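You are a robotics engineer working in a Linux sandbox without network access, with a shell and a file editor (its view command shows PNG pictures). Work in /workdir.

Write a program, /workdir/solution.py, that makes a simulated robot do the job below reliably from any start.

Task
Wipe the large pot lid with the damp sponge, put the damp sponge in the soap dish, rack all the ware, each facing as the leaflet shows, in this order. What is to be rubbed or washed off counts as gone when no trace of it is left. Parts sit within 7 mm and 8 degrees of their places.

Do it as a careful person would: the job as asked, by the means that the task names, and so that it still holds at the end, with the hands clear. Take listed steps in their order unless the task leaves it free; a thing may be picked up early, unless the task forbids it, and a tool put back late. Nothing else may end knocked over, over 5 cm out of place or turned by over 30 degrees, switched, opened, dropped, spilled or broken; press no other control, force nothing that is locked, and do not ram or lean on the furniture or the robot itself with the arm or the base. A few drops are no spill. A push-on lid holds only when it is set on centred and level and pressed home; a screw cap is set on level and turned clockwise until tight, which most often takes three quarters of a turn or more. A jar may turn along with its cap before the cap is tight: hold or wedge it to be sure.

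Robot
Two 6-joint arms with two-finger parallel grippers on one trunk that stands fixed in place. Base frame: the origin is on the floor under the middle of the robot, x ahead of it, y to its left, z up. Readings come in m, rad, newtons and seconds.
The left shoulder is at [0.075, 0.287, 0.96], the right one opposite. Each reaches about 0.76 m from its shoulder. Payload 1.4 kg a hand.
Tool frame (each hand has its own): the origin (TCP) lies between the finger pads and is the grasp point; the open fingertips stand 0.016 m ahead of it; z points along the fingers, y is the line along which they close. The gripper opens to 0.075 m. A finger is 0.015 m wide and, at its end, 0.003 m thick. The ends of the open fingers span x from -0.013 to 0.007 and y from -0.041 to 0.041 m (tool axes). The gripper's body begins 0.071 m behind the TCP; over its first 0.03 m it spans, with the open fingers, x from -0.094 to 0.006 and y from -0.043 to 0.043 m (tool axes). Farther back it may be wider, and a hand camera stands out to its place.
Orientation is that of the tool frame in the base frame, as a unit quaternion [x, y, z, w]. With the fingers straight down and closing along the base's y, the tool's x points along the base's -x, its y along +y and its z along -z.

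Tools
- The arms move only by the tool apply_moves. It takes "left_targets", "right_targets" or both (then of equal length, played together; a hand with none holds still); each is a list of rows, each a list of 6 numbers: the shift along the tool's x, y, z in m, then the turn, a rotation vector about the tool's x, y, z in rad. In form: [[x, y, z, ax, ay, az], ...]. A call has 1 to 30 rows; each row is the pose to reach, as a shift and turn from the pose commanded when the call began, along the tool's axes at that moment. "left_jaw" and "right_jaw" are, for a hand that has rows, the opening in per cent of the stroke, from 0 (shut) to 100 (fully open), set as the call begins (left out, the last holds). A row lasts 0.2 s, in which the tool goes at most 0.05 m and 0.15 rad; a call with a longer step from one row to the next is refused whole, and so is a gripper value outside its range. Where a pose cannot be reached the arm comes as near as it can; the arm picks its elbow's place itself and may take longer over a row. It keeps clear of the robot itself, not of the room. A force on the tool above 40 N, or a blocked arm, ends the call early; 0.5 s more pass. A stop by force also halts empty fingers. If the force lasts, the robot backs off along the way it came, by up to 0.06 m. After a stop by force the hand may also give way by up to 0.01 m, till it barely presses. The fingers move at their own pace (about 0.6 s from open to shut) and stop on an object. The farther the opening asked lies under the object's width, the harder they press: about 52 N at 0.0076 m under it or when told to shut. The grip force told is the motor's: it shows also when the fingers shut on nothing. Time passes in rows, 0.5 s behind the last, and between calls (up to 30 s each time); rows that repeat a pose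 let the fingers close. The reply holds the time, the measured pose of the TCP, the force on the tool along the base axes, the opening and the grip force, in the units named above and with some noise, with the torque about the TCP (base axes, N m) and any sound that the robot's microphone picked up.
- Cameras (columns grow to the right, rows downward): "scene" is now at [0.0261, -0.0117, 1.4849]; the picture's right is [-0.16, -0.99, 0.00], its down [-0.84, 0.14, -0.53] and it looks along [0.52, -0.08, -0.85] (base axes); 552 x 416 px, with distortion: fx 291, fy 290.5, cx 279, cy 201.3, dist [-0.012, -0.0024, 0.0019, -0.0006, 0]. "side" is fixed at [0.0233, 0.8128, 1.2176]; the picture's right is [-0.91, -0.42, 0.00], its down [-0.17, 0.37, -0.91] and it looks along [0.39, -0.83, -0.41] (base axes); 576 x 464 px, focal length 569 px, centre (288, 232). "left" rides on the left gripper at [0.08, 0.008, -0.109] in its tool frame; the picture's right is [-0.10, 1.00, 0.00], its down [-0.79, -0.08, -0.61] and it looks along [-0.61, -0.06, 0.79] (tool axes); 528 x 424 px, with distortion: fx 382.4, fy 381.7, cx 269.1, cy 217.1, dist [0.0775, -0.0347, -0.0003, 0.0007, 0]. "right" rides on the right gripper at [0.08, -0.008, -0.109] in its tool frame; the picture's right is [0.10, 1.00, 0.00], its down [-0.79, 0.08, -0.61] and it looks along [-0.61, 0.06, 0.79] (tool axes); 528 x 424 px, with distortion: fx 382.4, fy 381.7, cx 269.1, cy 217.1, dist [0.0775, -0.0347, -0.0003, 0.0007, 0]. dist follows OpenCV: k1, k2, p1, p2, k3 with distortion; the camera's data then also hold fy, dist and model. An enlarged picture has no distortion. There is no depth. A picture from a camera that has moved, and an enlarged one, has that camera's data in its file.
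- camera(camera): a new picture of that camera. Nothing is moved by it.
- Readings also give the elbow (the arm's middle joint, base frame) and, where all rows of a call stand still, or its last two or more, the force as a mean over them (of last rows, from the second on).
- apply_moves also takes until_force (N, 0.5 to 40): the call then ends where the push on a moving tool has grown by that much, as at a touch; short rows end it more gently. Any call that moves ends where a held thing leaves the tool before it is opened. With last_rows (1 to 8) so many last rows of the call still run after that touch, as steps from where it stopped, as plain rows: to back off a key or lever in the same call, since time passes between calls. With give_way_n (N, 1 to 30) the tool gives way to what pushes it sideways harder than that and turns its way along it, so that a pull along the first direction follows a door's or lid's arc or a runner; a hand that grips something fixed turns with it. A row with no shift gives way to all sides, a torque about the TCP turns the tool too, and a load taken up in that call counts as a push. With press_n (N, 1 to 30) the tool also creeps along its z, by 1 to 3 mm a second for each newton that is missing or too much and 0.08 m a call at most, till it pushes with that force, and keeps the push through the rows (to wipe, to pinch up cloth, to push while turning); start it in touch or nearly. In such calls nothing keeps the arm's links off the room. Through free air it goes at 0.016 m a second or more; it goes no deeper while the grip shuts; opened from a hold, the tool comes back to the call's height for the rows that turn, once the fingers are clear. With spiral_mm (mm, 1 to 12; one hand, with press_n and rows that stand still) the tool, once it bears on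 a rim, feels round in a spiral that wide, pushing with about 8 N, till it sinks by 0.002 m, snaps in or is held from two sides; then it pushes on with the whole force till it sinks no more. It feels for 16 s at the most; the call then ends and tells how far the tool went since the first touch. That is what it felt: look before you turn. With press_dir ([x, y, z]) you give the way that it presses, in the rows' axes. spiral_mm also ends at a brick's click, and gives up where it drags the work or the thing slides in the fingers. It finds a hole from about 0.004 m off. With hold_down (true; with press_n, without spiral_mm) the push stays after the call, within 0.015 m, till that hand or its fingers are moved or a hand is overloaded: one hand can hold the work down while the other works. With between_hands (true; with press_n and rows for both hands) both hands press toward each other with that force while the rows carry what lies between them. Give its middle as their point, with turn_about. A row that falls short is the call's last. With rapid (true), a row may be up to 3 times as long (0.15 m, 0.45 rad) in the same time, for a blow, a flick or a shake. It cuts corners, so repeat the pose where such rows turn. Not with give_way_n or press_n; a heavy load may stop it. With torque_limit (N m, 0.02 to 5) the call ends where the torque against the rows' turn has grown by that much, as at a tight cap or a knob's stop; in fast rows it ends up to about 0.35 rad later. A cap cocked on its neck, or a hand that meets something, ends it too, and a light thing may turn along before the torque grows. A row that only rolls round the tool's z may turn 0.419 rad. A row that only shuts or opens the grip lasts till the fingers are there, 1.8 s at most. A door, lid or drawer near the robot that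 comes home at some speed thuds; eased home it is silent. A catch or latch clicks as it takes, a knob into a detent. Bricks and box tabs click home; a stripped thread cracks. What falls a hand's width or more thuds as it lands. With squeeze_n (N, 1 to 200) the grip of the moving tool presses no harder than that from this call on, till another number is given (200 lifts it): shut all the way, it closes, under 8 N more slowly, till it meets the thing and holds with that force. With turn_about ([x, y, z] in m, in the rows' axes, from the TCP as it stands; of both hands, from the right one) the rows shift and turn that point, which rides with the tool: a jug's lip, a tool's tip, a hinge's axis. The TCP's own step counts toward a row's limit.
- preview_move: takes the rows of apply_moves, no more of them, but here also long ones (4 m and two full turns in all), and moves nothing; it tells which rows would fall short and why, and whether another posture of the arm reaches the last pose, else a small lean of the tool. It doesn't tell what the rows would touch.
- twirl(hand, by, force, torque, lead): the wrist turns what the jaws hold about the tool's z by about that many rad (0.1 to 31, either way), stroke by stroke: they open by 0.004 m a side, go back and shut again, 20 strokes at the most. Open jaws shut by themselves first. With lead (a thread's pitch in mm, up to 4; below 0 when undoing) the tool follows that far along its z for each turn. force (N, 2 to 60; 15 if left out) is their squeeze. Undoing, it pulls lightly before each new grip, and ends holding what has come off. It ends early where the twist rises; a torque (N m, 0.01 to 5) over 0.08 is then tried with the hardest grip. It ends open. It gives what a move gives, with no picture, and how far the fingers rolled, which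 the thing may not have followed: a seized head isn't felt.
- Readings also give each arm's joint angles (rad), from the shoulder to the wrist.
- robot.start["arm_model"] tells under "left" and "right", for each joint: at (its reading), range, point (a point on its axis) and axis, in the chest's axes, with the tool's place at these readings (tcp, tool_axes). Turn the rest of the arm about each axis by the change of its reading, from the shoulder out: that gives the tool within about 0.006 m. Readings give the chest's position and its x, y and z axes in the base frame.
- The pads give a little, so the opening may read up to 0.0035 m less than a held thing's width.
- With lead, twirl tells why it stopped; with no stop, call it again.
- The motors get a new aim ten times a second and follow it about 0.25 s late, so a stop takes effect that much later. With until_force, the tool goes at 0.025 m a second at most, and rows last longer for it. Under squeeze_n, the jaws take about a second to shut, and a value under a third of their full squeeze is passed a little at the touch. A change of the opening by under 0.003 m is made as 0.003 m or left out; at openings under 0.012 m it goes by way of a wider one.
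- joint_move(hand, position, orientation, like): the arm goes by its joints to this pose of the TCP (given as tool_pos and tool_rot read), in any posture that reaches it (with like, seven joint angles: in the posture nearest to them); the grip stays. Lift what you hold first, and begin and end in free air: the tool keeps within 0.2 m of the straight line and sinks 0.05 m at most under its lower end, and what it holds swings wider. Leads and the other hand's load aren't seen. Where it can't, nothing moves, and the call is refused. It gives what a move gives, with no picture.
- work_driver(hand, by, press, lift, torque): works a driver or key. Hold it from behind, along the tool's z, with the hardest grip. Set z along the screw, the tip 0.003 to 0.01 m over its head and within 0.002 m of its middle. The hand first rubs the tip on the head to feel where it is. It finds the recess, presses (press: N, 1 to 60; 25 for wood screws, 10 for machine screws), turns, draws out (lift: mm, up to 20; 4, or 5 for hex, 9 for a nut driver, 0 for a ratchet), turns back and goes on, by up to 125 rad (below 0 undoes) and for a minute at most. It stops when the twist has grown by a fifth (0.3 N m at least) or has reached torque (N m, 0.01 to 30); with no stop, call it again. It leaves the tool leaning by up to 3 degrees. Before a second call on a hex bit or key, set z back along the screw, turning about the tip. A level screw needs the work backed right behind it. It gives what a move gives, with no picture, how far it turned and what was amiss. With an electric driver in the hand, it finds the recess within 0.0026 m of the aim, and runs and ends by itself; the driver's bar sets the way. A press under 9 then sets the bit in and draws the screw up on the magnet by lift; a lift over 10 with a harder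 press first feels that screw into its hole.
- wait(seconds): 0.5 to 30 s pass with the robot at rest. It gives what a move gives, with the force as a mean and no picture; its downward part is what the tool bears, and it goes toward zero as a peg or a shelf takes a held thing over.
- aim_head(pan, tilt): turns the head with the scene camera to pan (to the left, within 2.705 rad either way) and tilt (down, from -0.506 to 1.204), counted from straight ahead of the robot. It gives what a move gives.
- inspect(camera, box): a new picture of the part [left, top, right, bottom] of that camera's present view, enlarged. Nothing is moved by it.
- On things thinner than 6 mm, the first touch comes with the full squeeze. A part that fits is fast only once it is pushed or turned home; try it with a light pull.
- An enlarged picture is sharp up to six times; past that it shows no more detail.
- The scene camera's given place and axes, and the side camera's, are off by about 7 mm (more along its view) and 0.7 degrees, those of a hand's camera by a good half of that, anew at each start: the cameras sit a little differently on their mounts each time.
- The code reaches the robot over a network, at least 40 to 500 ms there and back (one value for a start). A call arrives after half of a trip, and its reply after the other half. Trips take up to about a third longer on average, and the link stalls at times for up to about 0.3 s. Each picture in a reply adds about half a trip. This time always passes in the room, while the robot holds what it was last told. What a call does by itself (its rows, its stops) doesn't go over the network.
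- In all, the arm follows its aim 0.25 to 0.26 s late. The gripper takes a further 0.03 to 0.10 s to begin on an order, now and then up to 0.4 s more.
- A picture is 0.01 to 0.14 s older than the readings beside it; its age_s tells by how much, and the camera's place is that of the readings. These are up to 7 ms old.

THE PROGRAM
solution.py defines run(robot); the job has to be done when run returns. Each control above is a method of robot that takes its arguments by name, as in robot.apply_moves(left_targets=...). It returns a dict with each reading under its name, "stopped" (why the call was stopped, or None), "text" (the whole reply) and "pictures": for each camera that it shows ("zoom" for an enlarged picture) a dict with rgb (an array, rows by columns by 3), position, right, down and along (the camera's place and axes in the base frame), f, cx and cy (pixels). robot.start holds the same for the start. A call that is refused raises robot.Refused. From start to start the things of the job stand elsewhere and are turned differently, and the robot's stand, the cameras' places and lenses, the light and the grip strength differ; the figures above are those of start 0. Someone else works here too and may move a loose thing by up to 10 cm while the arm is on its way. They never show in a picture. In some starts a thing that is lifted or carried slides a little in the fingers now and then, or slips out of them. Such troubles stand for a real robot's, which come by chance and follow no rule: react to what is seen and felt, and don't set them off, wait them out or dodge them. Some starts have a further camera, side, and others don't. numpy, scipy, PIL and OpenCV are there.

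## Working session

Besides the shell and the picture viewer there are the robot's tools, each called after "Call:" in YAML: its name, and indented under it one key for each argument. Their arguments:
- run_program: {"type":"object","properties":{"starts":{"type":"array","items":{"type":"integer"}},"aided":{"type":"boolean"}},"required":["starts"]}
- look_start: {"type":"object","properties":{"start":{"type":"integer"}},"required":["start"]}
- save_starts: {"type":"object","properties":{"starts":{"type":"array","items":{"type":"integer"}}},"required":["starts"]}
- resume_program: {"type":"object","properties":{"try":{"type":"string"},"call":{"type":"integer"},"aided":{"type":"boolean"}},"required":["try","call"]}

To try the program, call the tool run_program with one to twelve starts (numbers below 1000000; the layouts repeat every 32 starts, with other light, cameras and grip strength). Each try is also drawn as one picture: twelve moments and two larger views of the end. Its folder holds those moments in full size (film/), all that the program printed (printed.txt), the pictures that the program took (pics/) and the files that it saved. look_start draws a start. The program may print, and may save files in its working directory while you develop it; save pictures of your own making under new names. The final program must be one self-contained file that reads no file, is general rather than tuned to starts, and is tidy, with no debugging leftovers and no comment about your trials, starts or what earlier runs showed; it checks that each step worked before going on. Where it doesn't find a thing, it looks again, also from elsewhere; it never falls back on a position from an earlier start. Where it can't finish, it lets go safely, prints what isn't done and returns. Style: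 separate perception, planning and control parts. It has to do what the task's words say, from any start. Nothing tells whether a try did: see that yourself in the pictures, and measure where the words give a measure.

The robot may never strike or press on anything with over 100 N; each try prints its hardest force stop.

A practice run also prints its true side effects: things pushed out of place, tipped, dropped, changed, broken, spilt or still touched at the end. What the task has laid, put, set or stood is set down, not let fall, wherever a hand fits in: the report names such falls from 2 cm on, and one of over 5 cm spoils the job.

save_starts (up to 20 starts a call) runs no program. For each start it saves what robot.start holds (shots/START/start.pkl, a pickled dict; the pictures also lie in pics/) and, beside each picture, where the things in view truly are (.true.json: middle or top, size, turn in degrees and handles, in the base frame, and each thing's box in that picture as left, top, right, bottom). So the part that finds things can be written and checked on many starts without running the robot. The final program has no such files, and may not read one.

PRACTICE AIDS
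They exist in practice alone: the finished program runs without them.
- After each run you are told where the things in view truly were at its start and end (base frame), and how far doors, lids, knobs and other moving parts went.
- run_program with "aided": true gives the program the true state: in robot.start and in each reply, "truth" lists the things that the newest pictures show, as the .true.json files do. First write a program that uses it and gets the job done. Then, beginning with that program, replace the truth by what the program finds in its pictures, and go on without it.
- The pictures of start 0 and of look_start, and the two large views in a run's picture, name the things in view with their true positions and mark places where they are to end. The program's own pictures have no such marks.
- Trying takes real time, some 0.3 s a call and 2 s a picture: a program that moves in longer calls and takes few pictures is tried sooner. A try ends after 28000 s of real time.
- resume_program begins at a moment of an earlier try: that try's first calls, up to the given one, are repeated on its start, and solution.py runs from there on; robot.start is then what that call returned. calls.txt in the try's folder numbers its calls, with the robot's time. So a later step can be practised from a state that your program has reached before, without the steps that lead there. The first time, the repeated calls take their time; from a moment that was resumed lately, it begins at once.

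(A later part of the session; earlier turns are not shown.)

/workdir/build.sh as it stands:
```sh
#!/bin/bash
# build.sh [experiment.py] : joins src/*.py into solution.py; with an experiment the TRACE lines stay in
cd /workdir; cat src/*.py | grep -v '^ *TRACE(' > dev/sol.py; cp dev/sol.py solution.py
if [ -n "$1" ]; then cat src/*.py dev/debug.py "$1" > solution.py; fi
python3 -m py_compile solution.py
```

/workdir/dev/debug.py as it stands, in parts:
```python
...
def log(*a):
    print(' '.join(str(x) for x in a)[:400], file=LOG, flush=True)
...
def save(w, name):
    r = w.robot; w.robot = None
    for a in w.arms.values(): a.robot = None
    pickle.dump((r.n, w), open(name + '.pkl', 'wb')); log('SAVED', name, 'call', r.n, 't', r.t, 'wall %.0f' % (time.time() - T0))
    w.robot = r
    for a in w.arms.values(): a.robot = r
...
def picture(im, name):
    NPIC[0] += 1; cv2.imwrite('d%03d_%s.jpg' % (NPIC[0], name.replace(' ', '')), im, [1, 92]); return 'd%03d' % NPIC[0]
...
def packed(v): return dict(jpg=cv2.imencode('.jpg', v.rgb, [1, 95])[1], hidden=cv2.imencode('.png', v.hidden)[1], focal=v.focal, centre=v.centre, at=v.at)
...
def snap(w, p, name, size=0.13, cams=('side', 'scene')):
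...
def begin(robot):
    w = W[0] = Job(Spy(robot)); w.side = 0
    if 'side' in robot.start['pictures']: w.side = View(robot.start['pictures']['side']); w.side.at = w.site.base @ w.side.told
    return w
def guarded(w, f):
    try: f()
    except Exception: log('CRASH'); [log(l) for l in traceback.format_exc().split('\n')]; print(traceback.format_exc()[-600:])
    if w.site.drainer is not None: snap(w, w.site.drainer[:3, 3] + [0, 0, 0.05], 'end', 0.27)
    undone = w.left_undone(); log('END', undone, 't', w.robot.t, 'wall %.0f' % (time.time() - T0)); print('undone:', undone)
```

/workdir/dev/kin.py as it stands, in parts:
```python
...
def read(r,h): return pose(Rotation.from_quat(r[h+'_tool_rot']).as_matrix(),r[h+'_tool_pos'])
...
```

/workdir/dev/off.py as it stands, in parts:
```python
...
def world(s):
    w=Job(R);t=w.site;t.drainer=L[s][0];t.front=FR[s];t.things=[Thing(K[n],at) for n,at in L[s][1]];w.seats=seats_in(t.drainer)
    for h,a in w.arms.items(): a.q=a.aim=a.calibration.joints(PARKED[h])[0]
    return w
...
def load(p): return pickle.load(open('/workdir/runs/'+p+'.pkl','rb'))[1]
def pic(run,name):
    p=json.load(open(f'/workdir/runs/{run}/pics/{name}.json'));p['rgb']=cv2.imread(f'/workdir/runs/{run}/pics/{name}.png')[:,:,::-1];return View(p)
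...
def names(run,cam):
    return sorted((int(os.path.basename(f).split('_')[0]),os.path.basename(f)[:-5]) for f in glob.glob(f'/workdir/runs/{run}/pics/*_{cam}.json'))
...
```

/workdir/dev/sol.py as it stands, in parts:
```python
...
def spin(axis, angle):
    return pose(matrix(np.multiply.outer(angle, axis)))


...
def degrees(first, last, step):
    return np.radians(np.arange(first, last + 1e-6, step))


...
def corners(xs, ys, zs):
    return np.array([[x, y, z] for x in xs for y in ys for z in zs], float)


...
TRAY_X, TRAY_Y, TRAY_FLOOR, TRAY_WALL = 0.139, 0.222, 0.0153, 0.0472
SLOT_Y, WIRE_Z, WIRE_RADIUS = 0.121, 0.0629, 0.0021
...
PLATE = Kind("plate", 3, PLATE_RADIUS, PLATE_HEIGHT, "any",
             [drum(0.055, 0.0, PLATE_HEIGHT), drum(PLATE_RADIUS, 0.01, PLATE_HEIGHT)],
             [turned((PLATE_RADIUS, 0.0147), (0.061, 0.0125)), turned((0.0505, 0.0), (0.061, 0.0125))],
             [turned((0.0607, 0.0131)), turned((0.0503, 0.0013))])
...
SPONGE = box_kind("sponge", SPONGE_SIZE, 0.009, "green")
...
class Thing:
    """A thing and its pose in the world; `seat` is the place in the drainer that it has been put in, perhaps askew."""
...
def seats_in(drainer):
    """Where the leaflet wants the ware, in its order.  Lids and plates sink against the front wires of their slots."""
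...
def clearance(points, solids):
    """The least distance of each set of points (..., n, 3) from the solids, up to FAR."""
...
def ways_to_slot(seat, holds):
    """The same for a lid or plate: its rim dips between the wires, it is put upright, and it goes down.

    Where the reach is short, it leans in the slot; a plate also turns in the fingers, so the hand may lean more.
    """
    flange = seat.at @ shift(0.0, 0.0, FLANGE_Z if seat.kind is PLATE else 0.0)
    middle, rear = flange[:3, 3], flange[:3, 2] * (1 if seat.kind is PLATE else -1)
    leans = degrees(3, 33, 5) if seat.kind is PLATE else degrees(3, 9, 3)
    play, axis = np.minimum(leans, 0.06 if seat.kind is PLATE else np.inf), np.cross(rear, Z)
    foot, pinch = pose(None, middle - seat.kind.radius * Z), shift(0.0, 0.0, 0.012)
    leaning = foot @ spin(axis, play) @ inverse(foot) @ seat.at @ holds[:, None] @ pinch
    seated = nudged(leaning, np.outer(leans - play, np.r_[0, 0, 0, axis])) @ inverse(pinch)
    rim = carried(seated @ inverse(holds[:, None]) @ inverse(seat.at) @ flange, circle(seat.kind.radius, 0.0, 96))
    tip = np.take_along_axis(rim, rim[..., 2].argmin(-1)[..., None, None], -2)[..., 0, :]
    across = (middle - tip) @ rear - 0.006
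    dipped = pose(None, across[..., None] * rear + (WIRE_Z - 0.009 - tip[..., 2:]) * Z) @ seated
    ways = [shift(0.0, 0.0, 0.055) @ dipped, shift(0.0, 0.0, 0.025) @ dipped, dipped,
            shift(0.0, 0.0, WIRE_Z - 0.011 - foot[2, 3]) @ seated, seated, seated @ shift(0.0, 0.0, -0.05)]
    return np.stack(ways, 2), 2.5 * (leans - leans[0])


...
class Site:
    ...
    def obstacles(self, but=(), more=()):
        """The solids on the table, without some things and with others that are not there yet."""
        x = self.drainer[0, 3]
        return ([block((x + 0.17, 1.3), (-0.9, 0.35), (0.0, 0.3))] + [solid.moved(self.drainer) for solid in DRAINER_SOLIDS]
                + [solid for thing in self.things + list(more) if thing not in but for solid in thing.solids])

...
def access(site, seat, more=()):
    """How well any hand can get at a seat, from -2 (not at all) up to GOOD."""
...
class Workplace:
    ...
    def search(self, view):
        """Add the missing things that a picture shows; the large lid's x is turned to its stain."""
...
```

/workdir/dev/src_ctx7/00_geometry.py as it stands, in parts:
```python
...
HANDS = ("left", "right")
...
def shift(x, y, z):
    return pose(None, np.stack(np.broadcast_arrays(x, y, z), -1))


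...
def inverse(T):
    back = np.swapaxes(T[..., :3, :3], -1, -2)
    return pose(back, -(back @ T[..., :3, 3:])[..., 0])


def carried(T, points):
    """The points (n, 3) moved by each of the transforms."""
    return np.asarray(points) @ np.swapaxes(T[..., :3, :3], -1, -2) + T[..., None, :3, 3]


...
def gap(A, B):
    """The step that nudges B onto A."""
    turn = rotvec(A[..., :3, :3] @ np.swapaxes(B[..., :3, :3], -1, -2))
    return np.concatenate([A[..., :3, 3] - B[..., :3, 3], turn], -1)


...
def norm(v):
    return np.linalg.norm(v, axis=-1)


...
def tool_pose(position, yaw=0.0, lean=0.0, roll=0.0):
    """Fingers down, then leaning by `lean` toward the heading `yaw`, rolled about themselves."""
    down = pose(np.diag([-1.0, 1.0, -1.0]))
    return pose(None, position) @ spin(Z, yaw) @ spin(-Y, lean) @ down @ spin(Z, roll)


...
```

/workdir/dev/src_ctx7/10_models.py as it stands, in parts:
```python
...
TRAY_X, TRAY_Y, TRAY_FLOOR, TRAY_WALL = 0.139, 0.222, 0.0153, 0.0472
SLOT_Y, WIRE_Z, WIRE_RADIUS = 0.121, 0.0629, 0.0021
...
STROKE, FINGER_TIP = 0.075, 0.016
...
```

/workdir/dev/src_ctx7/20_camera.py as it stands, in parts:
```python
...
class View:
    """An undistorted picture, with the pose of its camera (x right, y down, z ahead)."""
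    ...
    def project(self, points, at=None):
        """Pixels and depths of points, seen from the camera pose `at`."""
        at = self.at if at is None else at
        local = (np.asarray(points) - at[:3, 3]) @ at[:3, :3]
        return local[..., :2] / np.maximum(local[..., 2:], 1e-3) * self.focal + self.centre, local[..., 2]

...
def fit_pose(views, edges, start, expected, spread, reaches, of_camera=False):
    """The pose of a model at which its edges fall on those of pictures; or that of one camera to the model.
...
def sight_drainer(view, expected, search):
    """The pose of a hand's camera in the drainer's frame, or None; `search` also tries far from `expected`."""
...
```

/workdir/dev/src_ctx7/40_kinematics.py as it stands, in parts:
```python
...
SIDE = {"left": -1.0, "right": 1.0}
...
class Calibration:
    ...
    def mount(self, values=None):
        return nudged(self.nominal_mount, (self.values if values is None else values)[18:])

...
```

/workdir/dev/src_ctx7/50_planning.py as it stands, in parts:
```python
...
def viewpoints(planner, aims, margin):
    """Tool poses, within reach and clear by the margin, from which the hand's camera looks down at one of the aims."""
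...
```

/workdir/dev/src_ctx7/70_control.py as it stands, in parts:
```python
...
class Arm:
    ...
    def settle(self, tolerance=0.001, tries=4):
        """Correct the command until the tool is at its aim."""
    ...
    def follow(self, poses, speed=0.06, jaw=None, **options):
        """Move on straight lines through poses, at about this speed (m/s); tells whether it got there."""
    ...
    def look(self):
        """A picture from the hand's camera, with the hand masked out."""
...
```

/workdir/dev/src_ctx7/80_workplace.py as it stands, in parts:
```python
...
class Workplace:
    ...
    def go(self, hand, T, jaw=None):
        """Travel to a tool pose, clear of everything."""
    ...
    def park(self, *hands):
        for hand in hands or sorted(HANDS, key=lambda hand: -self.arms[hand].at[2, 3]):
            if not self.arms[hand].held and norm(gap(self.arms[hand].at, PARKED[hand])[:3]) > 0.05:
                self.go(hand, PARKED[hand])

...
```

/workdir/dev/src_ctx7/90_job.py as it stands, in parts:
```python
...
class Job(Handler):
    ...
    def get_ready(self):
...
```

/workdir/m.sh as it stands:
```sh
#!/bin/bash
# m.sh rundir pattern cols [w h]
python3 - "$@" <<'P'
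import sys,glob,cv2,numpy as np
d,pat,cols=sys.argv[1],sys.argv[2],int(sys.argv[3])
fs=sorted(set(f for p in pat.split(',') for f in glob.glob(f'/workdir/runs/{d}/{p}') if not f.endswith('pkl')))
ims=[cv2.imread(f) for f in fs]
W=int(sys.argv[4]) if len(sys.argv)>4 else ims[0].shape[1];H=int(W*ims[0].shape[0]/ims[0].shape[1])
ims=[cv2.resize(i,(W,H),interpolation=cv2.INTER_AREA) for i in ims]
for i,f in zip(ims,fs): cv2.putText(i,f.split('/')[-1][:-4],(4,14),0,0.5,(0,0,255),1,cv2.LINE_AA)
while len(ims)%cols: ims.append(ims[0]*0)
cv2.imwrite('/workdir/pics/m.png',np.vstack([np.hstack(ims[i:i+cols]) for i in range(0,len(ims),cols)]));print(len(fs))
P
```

```bash
cd /workdir && python3 - <<'P'
import cv2,numpy as np
a=cv2.imread('runs/037_start18/pics/000_scene.png');b=cv2.imread('runs/037_start18/pics/000_side.png')
print(a.shape,b.shape)
a=cv2.resize(a,(1104,832),interpolation=cv2.INTER_CUBIC);b=cv2.resize(b,(1033,832),interpolation=cv2.INTER_CUBIC)
cv2.imwrite('pics/m.png',np.hstack([a,b]))
P
ls runs/037_start18 runs/035_start12; python3 -c "
import pickle;d=pickle.load(open('/workdir/shots/18/start.pkl','rb'));print([k for k in d])"
```

```text
(416, 552, 3) (464, 576, 3)
runs/035_start12:
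c1002.pkl
c1046.pkl
c1093.pkl
c1136.pkl
c1178.pkl
c1219.pkl
c148.pkl
c191.pkl
c221.pkl
c262.pkl
c301.pkl
c349.pkl
c436.pkl
c493.pkl
c550.pkl
c653.pkl
c760.pkl
c846.pkl
c881.pkl
c921.pkl
c963.pkl
calls.txt
d001_survey.jpg
d002_yingsponge.jpg
d002_yingsponge.pkl
d003_yingsponge.jpg
d003_yingsponge.pkl
d004_survey.jpg
d005_yinglargelid.jpg
d005_yinglargelid.pkl
d006_yinglargelid.jpg
d006_yinglargelid.pkl
d007_heldlargelid.jpg
d007_heldlargelid.pkl
d008_atedlargelid.jpg
d009_survey.jpg
d010_yingsmalllid.jpg
d010_yingsmalllid.pkl
d011_yingsmalllid.jpg
d011_yingsmalllid.pkl
d012_heldsmalllid.jpg
d012_heldsmalllid.pkl
d013_survey.jpg
d014_yingsmalllid.jpg
d014_yingsmalllid.pkl
d015_yingsmalllid.jpg
d015_yingsmalllid.pkl
d016_trouble.jpg
d017_survey.jpg
d018_yingsmalllid.jpg
d018_yingsmalllid.pkl
d019_yingsmalllid.jpg
d019_yingsmalllid.pkl
d020_heldsmalllid.jpg
d020_heldsmalllid.pkl
d021_survey.jpg
d022_yingsmalllid.jpg
d022_yingsmalllid.pkl
d023_yingsmalllid.jpg
d023_yingsmalllid.pkl
d024_heldsmalllid.jpg
d024_heldsmalllid.pkl
d025_atedsmalllid.jpg
d026_survey.jpg
d027_yingplate.jpg
d027_yingplate.pkl
d028_yingplate.jpg
d028_yingplate.pkl
d029_yingplate.jpg
d029_yingplate.pkl
d030_trouble.jpg
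d031_survey.jpg
d032_yingplate.jpg
d032_yingplate.pkl
d033_yingplate.jpg
d033_yingplate.pkl
d034_yingplate.jpg
d034_yingplate.pkl
d035_yingplate.jpg
d035_yingplate.pkl
d036_heldplate.jpg
d036_heldplate.pkl
d037_in.jpg
d038_heldplate.jpg
d038_heldplate.pkl
d039_atedplate.jpg
d040_survey.jpg
d041_survey.jpg
d042_survey.jpg
d043_survey.jpg
d044_survey.jpg
d045_survey.jpg
d046_survey.jpg
d047_yingplate.jpg
d047_yingplate.pkl
d048_yingplate.jpg
d048_yingplate.pkl
d049_yingplate.jpg
d049_yingplate.pkl
d050_yingplate.jpg
d050_yingplate.pkl
d051_trouble.jpg
d052_survey.jpg
d053_yingplate.jpg
d053_yingplate.pkl
d054_yingplate.jpg
d054_yingplate.pkl
d055_yingplate.jpg
d055_yingplate.pkl
d056_yingplate.jpg
d056_yingplate.pkl
d057_trouble.jpg
d058_survey.jpg
d059_yingplate.jpg
d059_yingplate.pkl
d060_yingplate.jpg
d060_yingplate.pkl
d061_heldplate.jpg
d061_heldplate.pkl
d062_in.jpg
d063_heldplate.jpg
d063_heldplate.pkl
d064_in.jpg
d065_heldplate.jpg
d065_heldplate.pkl
d066_in.jpg
d067_heldplate.jpg
d067_heldplate.pkl
d068_in.jpg
d069_trouble.jpg
d070_heldplate.jpg
d070_heldplate.pkl
d071_in.jpg
d072_trouble.jpg
d073_survey.jpg
d074_yingplate.jpg
d074_yingplate.pkl
d075_yingplate.jpg
d075_yingplate.pkl
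d076_heldplate.jpg
d076_heldplate.pkl
d077_in.jpg
d078_heldplate.jpg
d078_heldplate.pkl
d079_in.jpg
d080_heldplate.jpg
d080_heldplate.pkl
d081_in.jpg
d082_heldplate.jpg
d082_heldplate.pkl
d083_in.jpg
d084_trouble.jpg
d085_heldplate.jpg
d085_heldplate.pkl
d086_in.jpg
d087_survey.jpg
d088_yingplate.jpg
d088_yingplate.pkl
d089_yingplate.jpg
d089_yingplate.pkl
d090_heldplate.jpg
d090_heldplate.pkl
d091_heldplate.jpg
d091_heldplate.pkl
d092_in.jpg
d093_heldplate.jpg
d093_heldplate.pkl
d094_in.jpg
d095_heldplate.jpg
d095_heldplate.pkl
d096_in.jpg
d097_trouble.jpg
d098_heldplate.jpg
d098_heldplate.pkl
d099_in.jpg
d100_survey.jpg
d101_yingplate.jpg
d101_yingplate.pkl
d102_yingplate.jpg
d102_yingplate.pkl
d103_trouble.jpg
d104_survey.jpg
d105_yingplate.jpg
d105_yingplate.pkl
d106_yingplate.jpg
d106_yingplate.pkl
d107_heldplate.jpg
d107_heldplate.pkl
d108_atedplate.jpg
d109_survey.jpg
d110_yingtumbler.jpg
d110_yingtumbler.pkl
d111_yingtumbler.jpg
d111_yingtumbler.pkl
d112_heldtumbler.jpg
d112_heldtumbler.pkl
d113_atedtumbler.jpg
d114_survey.jpg
d115_yingtumbler.jpg
d115_yingtumbler.pkl
d116_yingtumbler.jpg
d116_yingtumbler.pkl
d117_heldtumbler.jpg
d117_heldtumbler.pkl
d118_atedtumbler.jpg
d119_survey.jpg
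d120_yingbowl.jpg
d120_yingbowl.pkl
d121_yingbowl.jpg
d121_yingbowl.pkl
d122_heldbowl.jpg
d122_heldbowl.pkl
d123_atedbowl.jpg
d124_survey.jpg
d125_yingcutlerycup.jpg
d125_yingcutlerycup.pkl
d126_yingcutlerycup.jpg
d126_yingcutlerycup.pkl
d127_heldcutlerycup.jpg
d127_heldcutlerycup.pkl
d128_atedcutlerycup.jpg
d129_survey.jpg
d130_yingtumbler.jpg
d130_yingtumbler.pkl
d131_yingtumbler.jpg
d131_yingtumbler.pkl
d132_heldtumbler.jpg
d132_heldtumbler.pkl
d133_atedtumbler.jpg
d134_survey.jpg
d135_yingbowl.jpg
d135_yingbowl.pkl
d136_yingbowl.jpg
d136_yingbowl.pkl
d137_heldbowl.jpg
d137_heldbowl.pkl
d138_atedbowl.jpg
d139_survey.jpg
d140_yingbowl.jpg
d140_yingbowl.pkl
d141_yingbowl.jpg
d141_yingbowl.pkl
d142_heldbowl.jpg
d142_heldbowl.pkl
d143_atedbowl.jpg
d144_survey.jpg
d145_end.jpg
film
film.png
log.txt
pics
printed.txt
solution.py

runs/037_start18:
pics
['stopped', 'text', 't', 'left_tool_pos', 'left_tool_rot', 'left_wrist_force', 'left_wrist_torque', 'left_opening', 'left_grip_force', 'left_joint angles', 'left_elbow', 'right_tool_pos', 'right_tool_rot', 'right_wrist_force', 'right_wrist_torque', 'right_opening', 'right_grip_force', 'right_joint angles', 'right_elbow', 'chest position', 'chest axes', 'head pan, tilt', 'pictures', 'arm_model']
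```

View /workdir/pics/m.png

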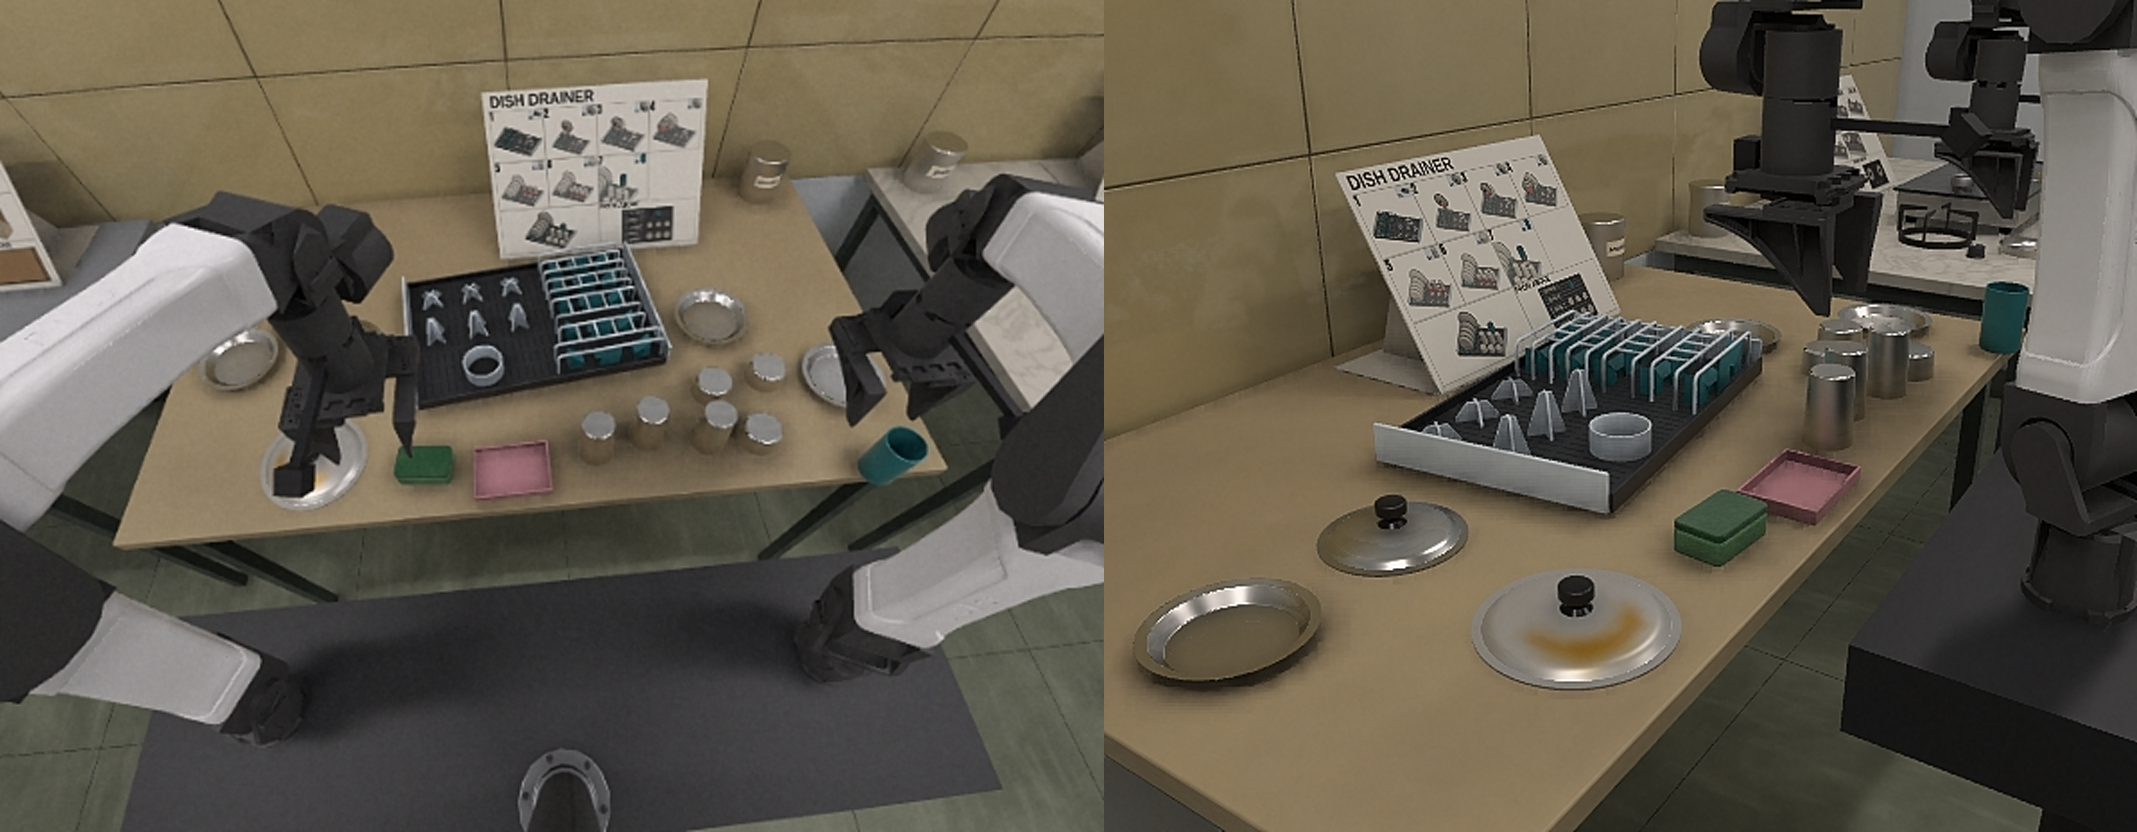

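```bash
cd /workdir && cat > dev/e11.py <<'E'
def run(robot):
    w = begin(robot)
    def f():
        w.get_ready(); save(w, 'ready')
        d = w.site.drainer; out = []
        for hand in HANDS:
            arm = w.arms[hand]; visited = []
            for k in range(5):
                planner = w.planner(hand)
                aim = carried(d, np.array([[-0.085, SLOT_Y, 0.025]]))
                tools = viewpoints(planner, aim, 0.03)
                cams = tools @ arm.calibration.mount()
                dirs = cams[:, :3, 3] - aim; dist = norm(dirs); dirs /= dist[:, None]
                want = [np.array(v) / norm(np.array(v)) for v in ([0, 0, 1.], [-0.1, -0.8 * SIDE[hand], 0.6], [-0.7, 0, 0.7], [-0.5, -0.6 * SIDE[hand], 0.6], [0.0, 0.7 * SIDE[hand], 0.7])][k]
                i = np.argmax(dirs @ want - 0.5 * dist)
                w.go(hand, tools[i], STROKE)
                v = arm.look(); fit = sight_drainer(v, inverse(d) @ v.at, False)
                at = fit.at if fit else inverse(d) @ v.at
                u = v.project(aim[0])[0]
                z = View(w.robot.inspect(camera=hand, box=[int(max(0, u[0] - 110)), int(max(0, u[1] - 88)), int(min(527, u[0] + 110)), int(min(423, u[1] + 88))])['pictures']['zoom'])
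                z.at = at @ inverse(v.told) @ z.told
                out.append(packed(z)); picture(z.rgb[:, :, ::-1], 'seat'); log(hand, k, bool(fit), at[:3, 3] * 1000)
            w.park(hand)
        pickle.dump(out, open('seats.pkl', 'wb'))
        arm = w.arms['right']
        T = tool_pose(carried(d, np.array([-TRAY_X + 0.018, -0.06, 0.034])[None])[0] , 0.0, 0.3)
        w.go('right', shift(0, 0, 0.09) @ T, 0.0); arm.follow([T]); arm.settle()
        for k in range(4):
            ok = arm.follow([shift(-0.012 * (k + 1), 0, 0) @ T], 0.02, until_force=15.0); log('pull', k, ok, arm.force, gap(arm.at, T) * 1000)
            if not ok: break
        snap(w, arm.at[:3, 3], 'pull', 0.2, ('side', 'scene', 'right'))
        arm.follow([shift(0.005, 0, 0) @ arm.at, shift(0.005, 0, 0.08) @ arm.at])
    guarded(w, f)
E
./build.sh dev/e11.py
```

```text
(no output)
```

Call:
run_program:
  starts: [16]

```text
start 16: the program ran to its end; ended at 224 s after 111 calls; force stops 0; side effects: none; picture: runs/038_start16/film.png
truly, at the start (base frame, m): 
truly, at the end (base frame, m): 
undone: ['wiping the large lid', 'putting the sponge in the soap dish', 'racking a large lid', 'racking a small lid', 'racking a plate', 'racking a plate', 'racking a plate', 'racking a tumbler', 'racking a tumbler', 'racking a tumbler', 'racking a bowl', 'racking a bowl', 'racking a bowl', 'racking a cutlery cup']
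```

```bash
cd /workdir && grep -v '^   at' runs/038_start16/log.txt | cut -c1-220; ./m.sh 038_start16 'd*seat.jpg' 4 528
```

```text
survey seated 14  d001 t 8 c20 w16 p4
SAVED ready call 57 t 124.8 wall 100
left 0 True [-62.2 220.2 239.1]
left 1 True [-134.   300.7  187.7]
left 2 False [-263.9  140.9  177.5]
left 3 True [-181.7  260.5  171. ]
left 4 True [-162.9   46.7  230.8]
right 0 True [-81.7  17.  265.2]
right 1 True [-138.5  -61.7  183.6]
right 2 True [-241.1  127.7  201.4]
right 3 True [-181.2  -19.   164.2]
right 4 True [-238.1  227.3  197.9]
pull 0 True [3.  0.  0.3] [ -8.5   1.7   0.4   2.8 -12.1   2.4]
pull 1 True [ 4.9  0.3 -0.2] [-14.7   0.2   0.1   1.8 -35.7  -1.9]
pull 2 True [ 5.9  0.  -2.2] [-17.7   0.5   2.4   3.8 -73.   -6.9]
pull 3 True [ 7.6 -0.2  0.1] [ -23.1    1.6    4.9    8.1 -103.8  -11. ]
END ['wiping the large lid', 'putting the sponge in the soap dish', 'racking a large lid', 'racking a small lid', 'racking a plate', 'racking a plate', 'racking a plate', 'racking a tumbler', 'racking a tumbler', 'rackin
10
```

View /workdir/pics/m.png

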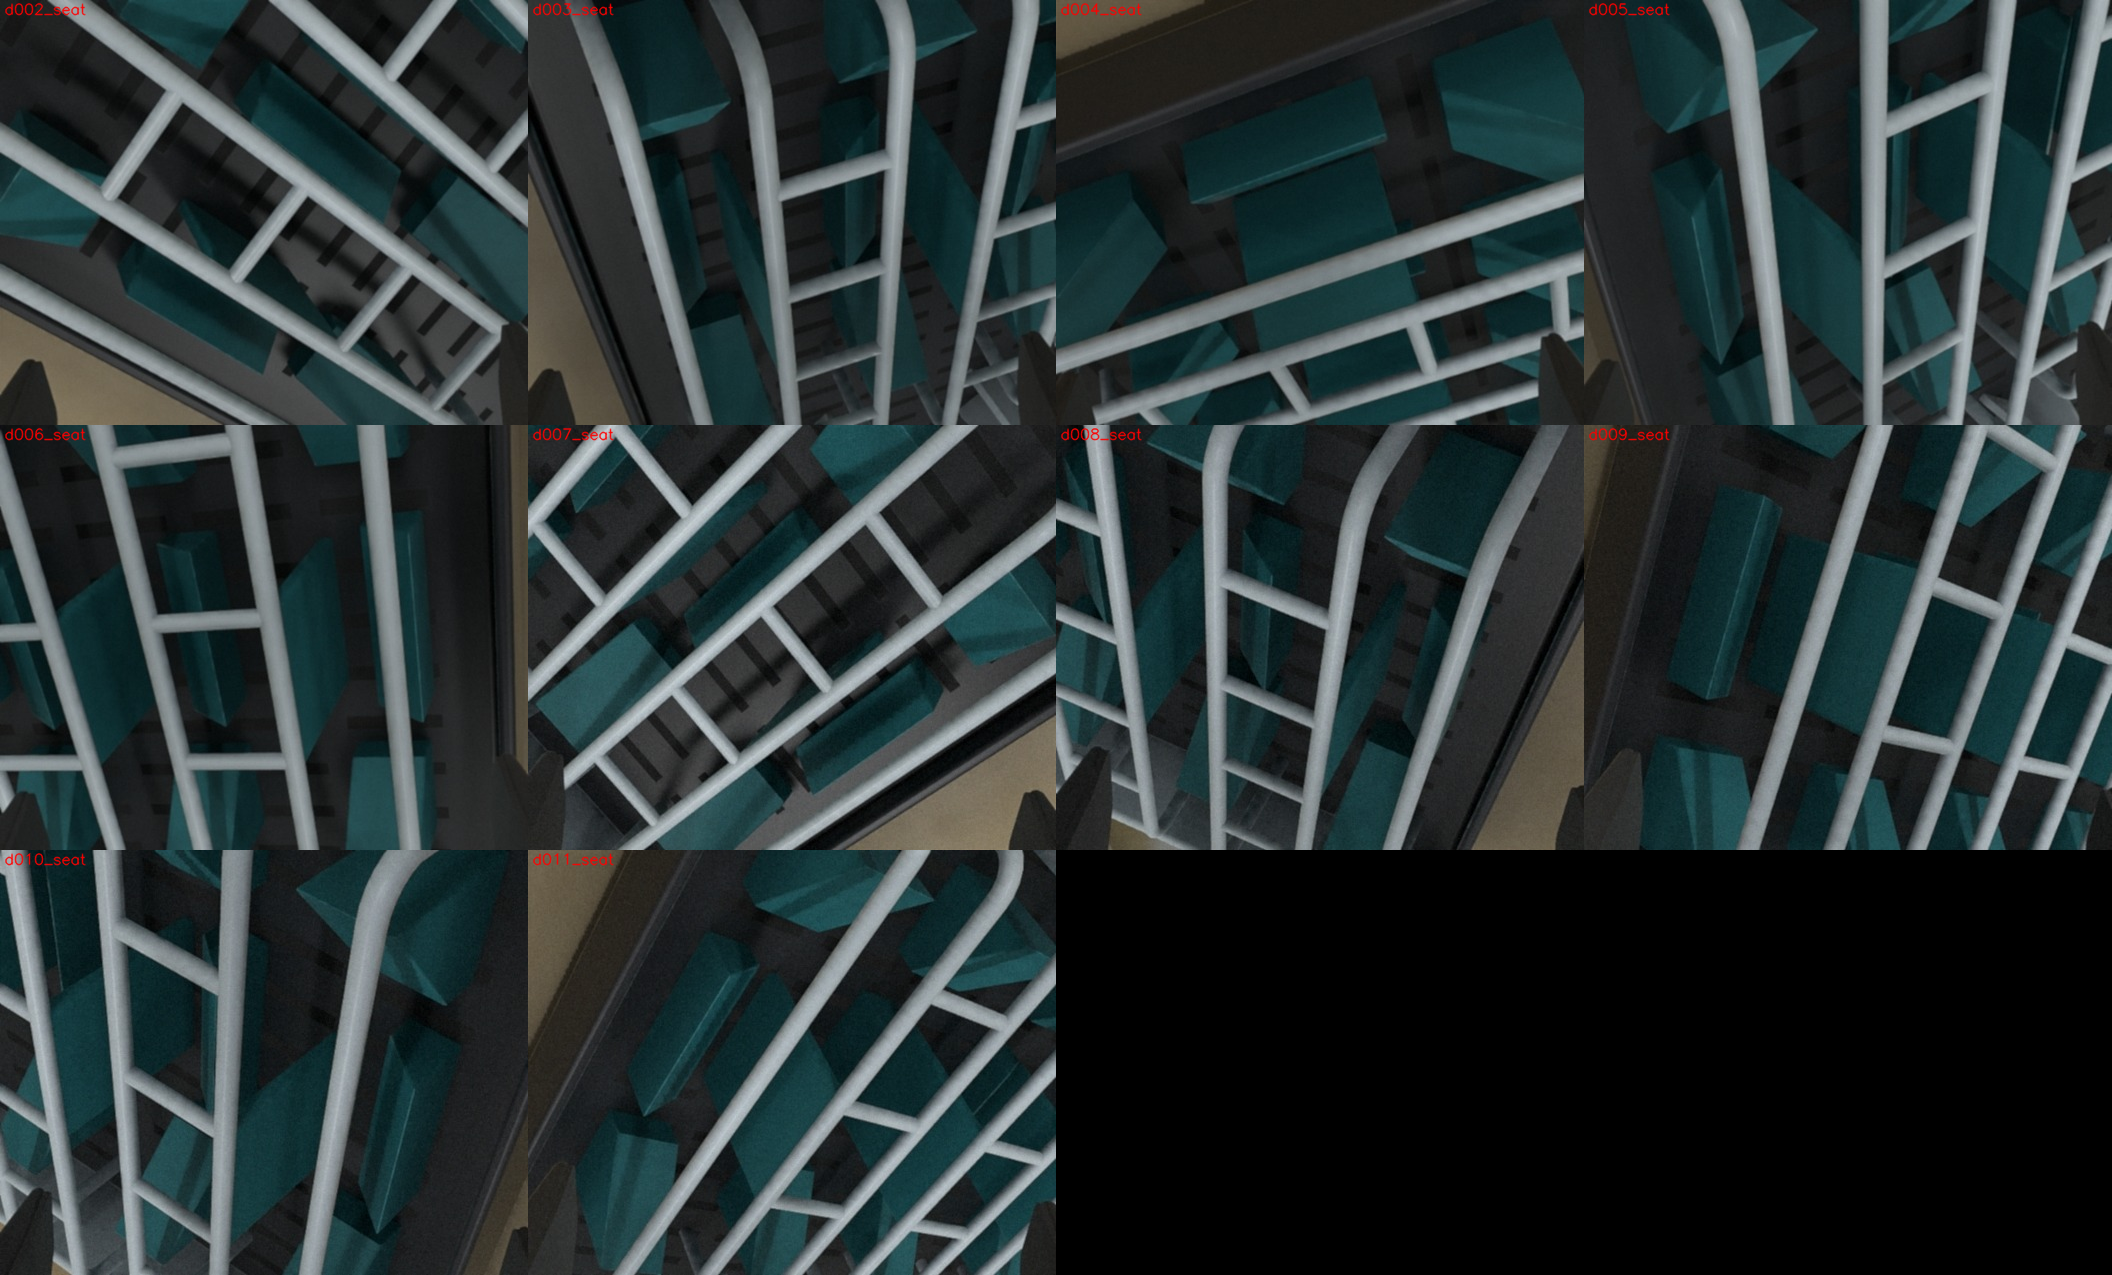

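```bash
cd /workdir && ls runs/038_start16/pics | tail -14; cd dev; python3 - <<'P'
from off import *
w=load('038_start16/ready')
ns=names('038_start16','zoom');print(ns[-4:])
for k,n in ns[-4:]:
    v=pic('038_start16',n)
    if norm(v.told[:3,3]-w.scene.told[:3,3])>0.01: continue
    v.at=w.scene.at@inverse(w.scene.told)@v.told
    e=inverse(w.site.drainer)@v.at
    f=fit_pose([v],drainer_edges,e,e,(0.02,0.002),(8,6,4,3,2,2),True);print(n,f.share,f.count,gap(f.at,e)*1000)
P
cd ..; ./m.sh 038_start16 'd*pull.jpg' 1 1500
```

```text
117_right.json
117_right.png
118_zoom.json
118_zoom.png
131_zoom.json
131_zoom.png
132_zoom.json
132_zoom.png
133_right.json
133_right.png
136_zoom.json
136_zoom.png
137_zoom.json
137_zoom.png
[(131, '131_zoom'), (132, '132_zoom'), (136, '136_zoom'), (137, '137_zoom')]
132_zoom 0.8085553997194951 1153 [ 2.17 -3.26  0.46 -1.84  0.47  6.58]
137_zoom 0.91005291005291 1548 [ 2.46 -3.11 -0.96 -2.44 -0.48  6.81]
1
```

View /workdir/pics/m.png

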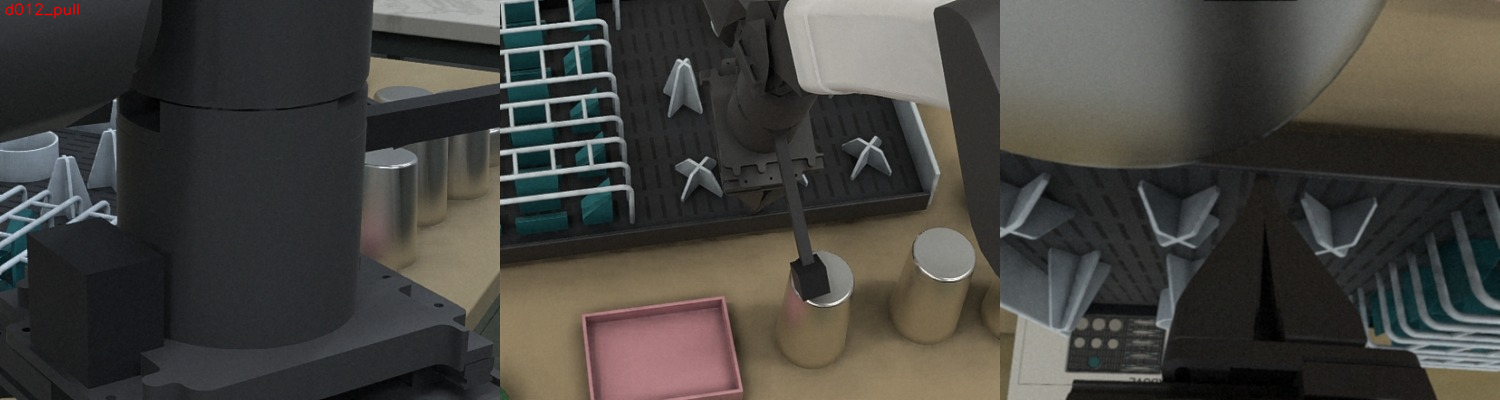

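```bash
cd /workdir/dev && cat > t36.py <<'E'
from off import *
import sol
src=open('sol.py').read()
import re
m=re.search(r'def ways_to_slot.*?\n\n\n',src,re.S).group(0).replace('degrees(3, 33, 5) if seat.kind is PLATE else degrees(3, 9, 3)','degrees(3,6,3)').replace('0.06 if seat.kind is PLATE else np.inf','np.inf')
exec(m,sol.__dict__); sol.GOOD=2.5
def gapto(site):
    ring=carried(site.drainer,np.vstack([corners((-TRAY_X,),np.linspace(-TRAY_Y,TRAY_Y,40),(0.005,)),corners(np.linspace(-TRAY_X,TRAY_X,30),(-TRAY_Y,TRAY_Y),(0.005,))]))
    return min((float(clearance(ring,t.solids)),t.kind.name) for t in site.things if t.kind is not SPONGE)
for s in [int(x) for x in sys.argv[1:]]:
    for pull,turn in ((0,0),(20,0),(40,0),(20,5),(40,5),(40,10)):
        w=world(s);site=w.site;old=site.obstacles()[0]
        site.drainer=shift(-pull/1000,0,0)@site.drainer@spin(Z,np.radians(turn));seats=seats_in(site.drainer)
        g=gapto(site);site.things=[];o=[]
        for seat in seats:
            o.append(sol.access(site,seat)); 
            if seat.ridge==WIRE_Z: site.things.append(Thing(seat.kind,seat.rest,seat))
        print(s,pull,turn,np.round(o,1),'gap %.0f %s'%(g[0]*1000,g[1]),flush=True)
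E
(python3 t36.py 16 21 12 1 > a.txt & python3 t36.py 23 29 31 6 30 > b.txt; wait); cat a.txt b.txt
```

```text
16 0 0 [-2.  -2.  -2.  -2.   2.5  2.5  2.5  2.5  2.5  2.5  2.   1.1] gap 33 plate
16 20 0 [-2.   0.5 -2.   2.5  2.5  2.5  2.5  2.5  2.5  2.5  2.   1.8] gap 33 plate
16 40 0 [ 1.7  1.4 -2.   2.5  2.5  2.5  2.5  2.5  2.5  2.5  2.1  2. ] gap 32 plate
16 20 5 [1.8 0.9 2.4 2.5 2.5 2.5 2.5 2.5 2.5 2.5 2.  1.4] gap 27 bowl
16 40 5 [2.2 1.6 2.5 2.5 2.5 2.5 2.5 2.5 2.5 2.5 2.  2. ] gap 25 soap dish
16 40 10 [2.3 2.  2.5 2.5 2.5 2.5 2.5 2.5 2.5 2.5 2.  1.9] gap 15 soap dish
21 0 0 [-2.   1.7 -2.  -2.   2.5  2.2  2.5  2.5  2.5  2.5  1.8 -0.1] gap 29 tumbler
21 20 0 [ 1.3  2.1 -2.  -2.   2.5  2.5  2.5  2.5  2.5  2.5  2.   0.8] gap 9 tumbler
21 40 0 [ 2.2  2.1 -2.   2.4  2.5  2.5  2.5  2.5  2.5  2.5  2.   1.3] gap -5 tumbler
21 20 5 [ 2.2  2.1 -2.  -2.   2.5  2.5  2.5  2.5  2.5  2.5  2.   0.4] gap 25 tumbler
21 40 5 [ 2.5  2.1 -2.   2.4  2.5  2.5  2.5  2.5  2.5  2.5  2.   1.2] gap 6 tumbler
21 40 10 [2.5 2.1 2.3 2.5 2.5 2.5 2.5 2.5 2.5 2.5 2.  0.6] gap 21 tumbler
12 0 0 [ 1.   1.9 -2.  -2.   2.5  2.5  2.5  2.5  2.5  2.5  2.   0.5] gap 30 bowl
12 20 0 [ 2.   2.1 -2.   2.1  2.5  2.5  2.5  2.5  2.5  2.5  2.   1.2] gap 26 bowl
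12 40 0 [ 2.5  2.1 -2.   2.5  2.5  2.5  2.5  2.5  2.5  2.5  2.   1.9] gap 9 tumbler
12 20 5 [ 2.4  2.1 -2.   2.5  2.5  2.5  2.5  2.5  2.5  2.5  2.   1. ] gap 19 bowl
12 40 5 [ 2.5  2.1 -2.   2.5  2.5  2.5  2.5  2.5  2.5  2.5  2.   1.4] gap 15 bowl
12 40 10 [2.5 2.1 2.5 2.5 2.5 2.5 2.5 2.5 2.5 2.5 2.  1.2] gap 11 bowl
1 0 0 [ 2.4  2.1 -2.   2.5  2.5  2.5  2.5  2.5  2.5  2.5  2.   1.4] gap 25 large lid
1 20 0 [ 2.5  2.1 -2.   2.5  2.5  2.5  2.5  2.5  2.5  2.5  2.1  2. ] gap 10 tumbler
1 40 0 [ 2.5  2.1 -2.   2.5  2.5  2.5  2.5  2.5  2.5  2.5  2.1  2.3] gap -5 tumbler
1 20 5 [2.5 2.1 2.3 2.5 2.5 2.5 2.5 2.5 2.5 2.5 2.  1.7] gap 13 soap dish
1 40 5 [2.5 2.1 2.5 2.5 2.5 2.5 2.5 2.5 2.5 2.5 2.1 2. ] gap -1 tumbler
1 40 10 [2.5 2.1 2.5 2.5 2.5 2.5 2.5 2.5 2.5 2.5 2.  2. ] gap 1 soap dish
23 0 0 [ 2.1  2.1 -2.   2.5  2.5  2.5  2.5  2.5  2.5  2.5  2.   1.7] gap 41 plate
23 20 0 [ 2.5  2.1 -2.   2.5  2.5  2.5  2.5  2.5  2.5  2.5  2.1  2. ] gap 35 soap dish
23 40 0 [2.5 2.1 0.8 2.5 2.5 2.5 2.5 2.5 2.5 2.5 2.1 2.5] gap 15 soap dish
23 20 5 [ 2.5  2.1 -2.   2.5  2.5  2.5  2.5  2.5  2.5  2.5  2.   2. ] gap 35 soap dish
23 40 5 [ 2.5  2.1 -2.   2.5  2.5  2.5  2.5  2.5  2.5  2.5  2.1  2.1] gap 15 soap dish
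23 40 10 [2.5 2.1 2.5 2.5 2.5 2.5 2.5 2.5 2.5 2.5 2.1 2. ] gap 11 soap dish
29 0 0 [ 2.1  2.1 -2.   2.5  2.5  2.5  2.5  2.5  2.5  2.5  2.   2. ] gap 36 soap dish
29 20 0 [ 2.5  2.1 -2.   2.5  2.5  2.5  2.5  2.5  2.5  2.5  2.1  2.3] gap 16 soap dish
29 40 0 [2.5 2.1 2.  2.5 2.5 2.5 2.5 2.5 2.5 2.5 2.1 2.5] gap -1 soap dish
29 20 5 [2.5 2.1 2.5 2.5 2.5 2.5 2.5 2.5 2.5 2.5 2.1 2. ] gap 7 soap dish
29 40 5 [2.5 2.1 2.5 2.5 2.5 2.5 2.5 2.5 2.5 2.5 2.1 2.5] gap -1 soap dish
29 40 10 [2.5 2.1 2.5 2.5 2.5 2.5 2.5 2.5 2.5 2.5 2.1 2.3] gap -1 soap dish
31 0 0 [ 2.   2.  -2.   2.5  2.5  2.5  2.5  2.5  2.5  2.5  2.1  2.4] gap 41 soap dish
31 20 0 [2.3 2.1 2.1 2.5 2.5 2.5 2.5 2.5 2.5 2.5 2.1 2.5] gap 21 soap dish
31 40 0 [2.5 2.1 2.5 2.5 2.5 2.5 2.5 2.5 2.5 2.5 2.1 2.5] gap 2 soap dish
31 20 5 [2.5 2.1 2.5 2.5 2.5 2.5 2.5 2.5 2.5 2.5 2.1 2.5] gap 14 soap dish
31 40 5 [2.5 2.1 2.5 2.5 2.5 2.5 2.5 2.5 2.5 2.5 2.1 2.5] gap 0 soap dish
31 40 10 [2.5 2.1 2.5 2.5 2.5 2.5 2.5 2.5 2.5 2.5 2.1 2.5] gap -1 soap dish
6 0 0 [ 2.5  2.1 -2.   2.5  2.5  2.5  2.5  2.5  2.5  2.5  2.   0.2] gap 51 plate
6 20 0 [2.5 2.1 2.5 2.5 2.5 2.5 2.5 2.5 2.5 2.5 2.  1. ] gap 44 bowl
6 40 0 [2.5 2.1 2.5 2.5 2.5 2.5 2.5 2.5 2.5 2.5 2.  1.4] gap 32 bowl
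6 20 5 [2.5 2.1 2.5 2.5 2.5 2.5 2.5 2.5 2.5 2.5 2.  0.4] gap 48 plate
6 40 5 [2.5 2.1 2.5 2.5 2.5 2.5 2.5 2.5 2.5 2.5 2.  1.2] gap 37 soap dish
6 40 10 [2.5 2.1 2.5 2.5 2.5 2.5 2.5 2.5 2.5 2.5 2.  0.8] gap 25 soap dish
30 0 0 [2.3 2.1 0.7 2.5 2.5 2.5 2.5 2.5 2.5 2.5 2.1 2.5] gap 41 soap dish
30 20 0 [2.5 2.1 2.3 2.5 2.5 2.5 2.5 2.5 2.5 2.5 2.1 2.5] gap 22 soap dish
30 40 0 [2.5 2.1 2.5 2.5 2.5 2.5 2.5 2.5 2.5 2.5 2.1 2.5] gap 2 soap dish
30 20 5 [2.5 2.1 2.5 2.5 2.5 2.5 2.5 2.5 2.5 2.5 2.1 2.5] gap 23 soap dish
30 40 5 [2.5 2.1 2.5 2.5 2.5 2.5 2.5 2.5 2.5 2.5 2.1 2.5] gap 3 soap dish
30 40 10 [2.5 2.1 2.5 2.5 2.5 2.5 2.5 2.5 2.5 2.5 2.1 2.5] gap -1 soap dish
```

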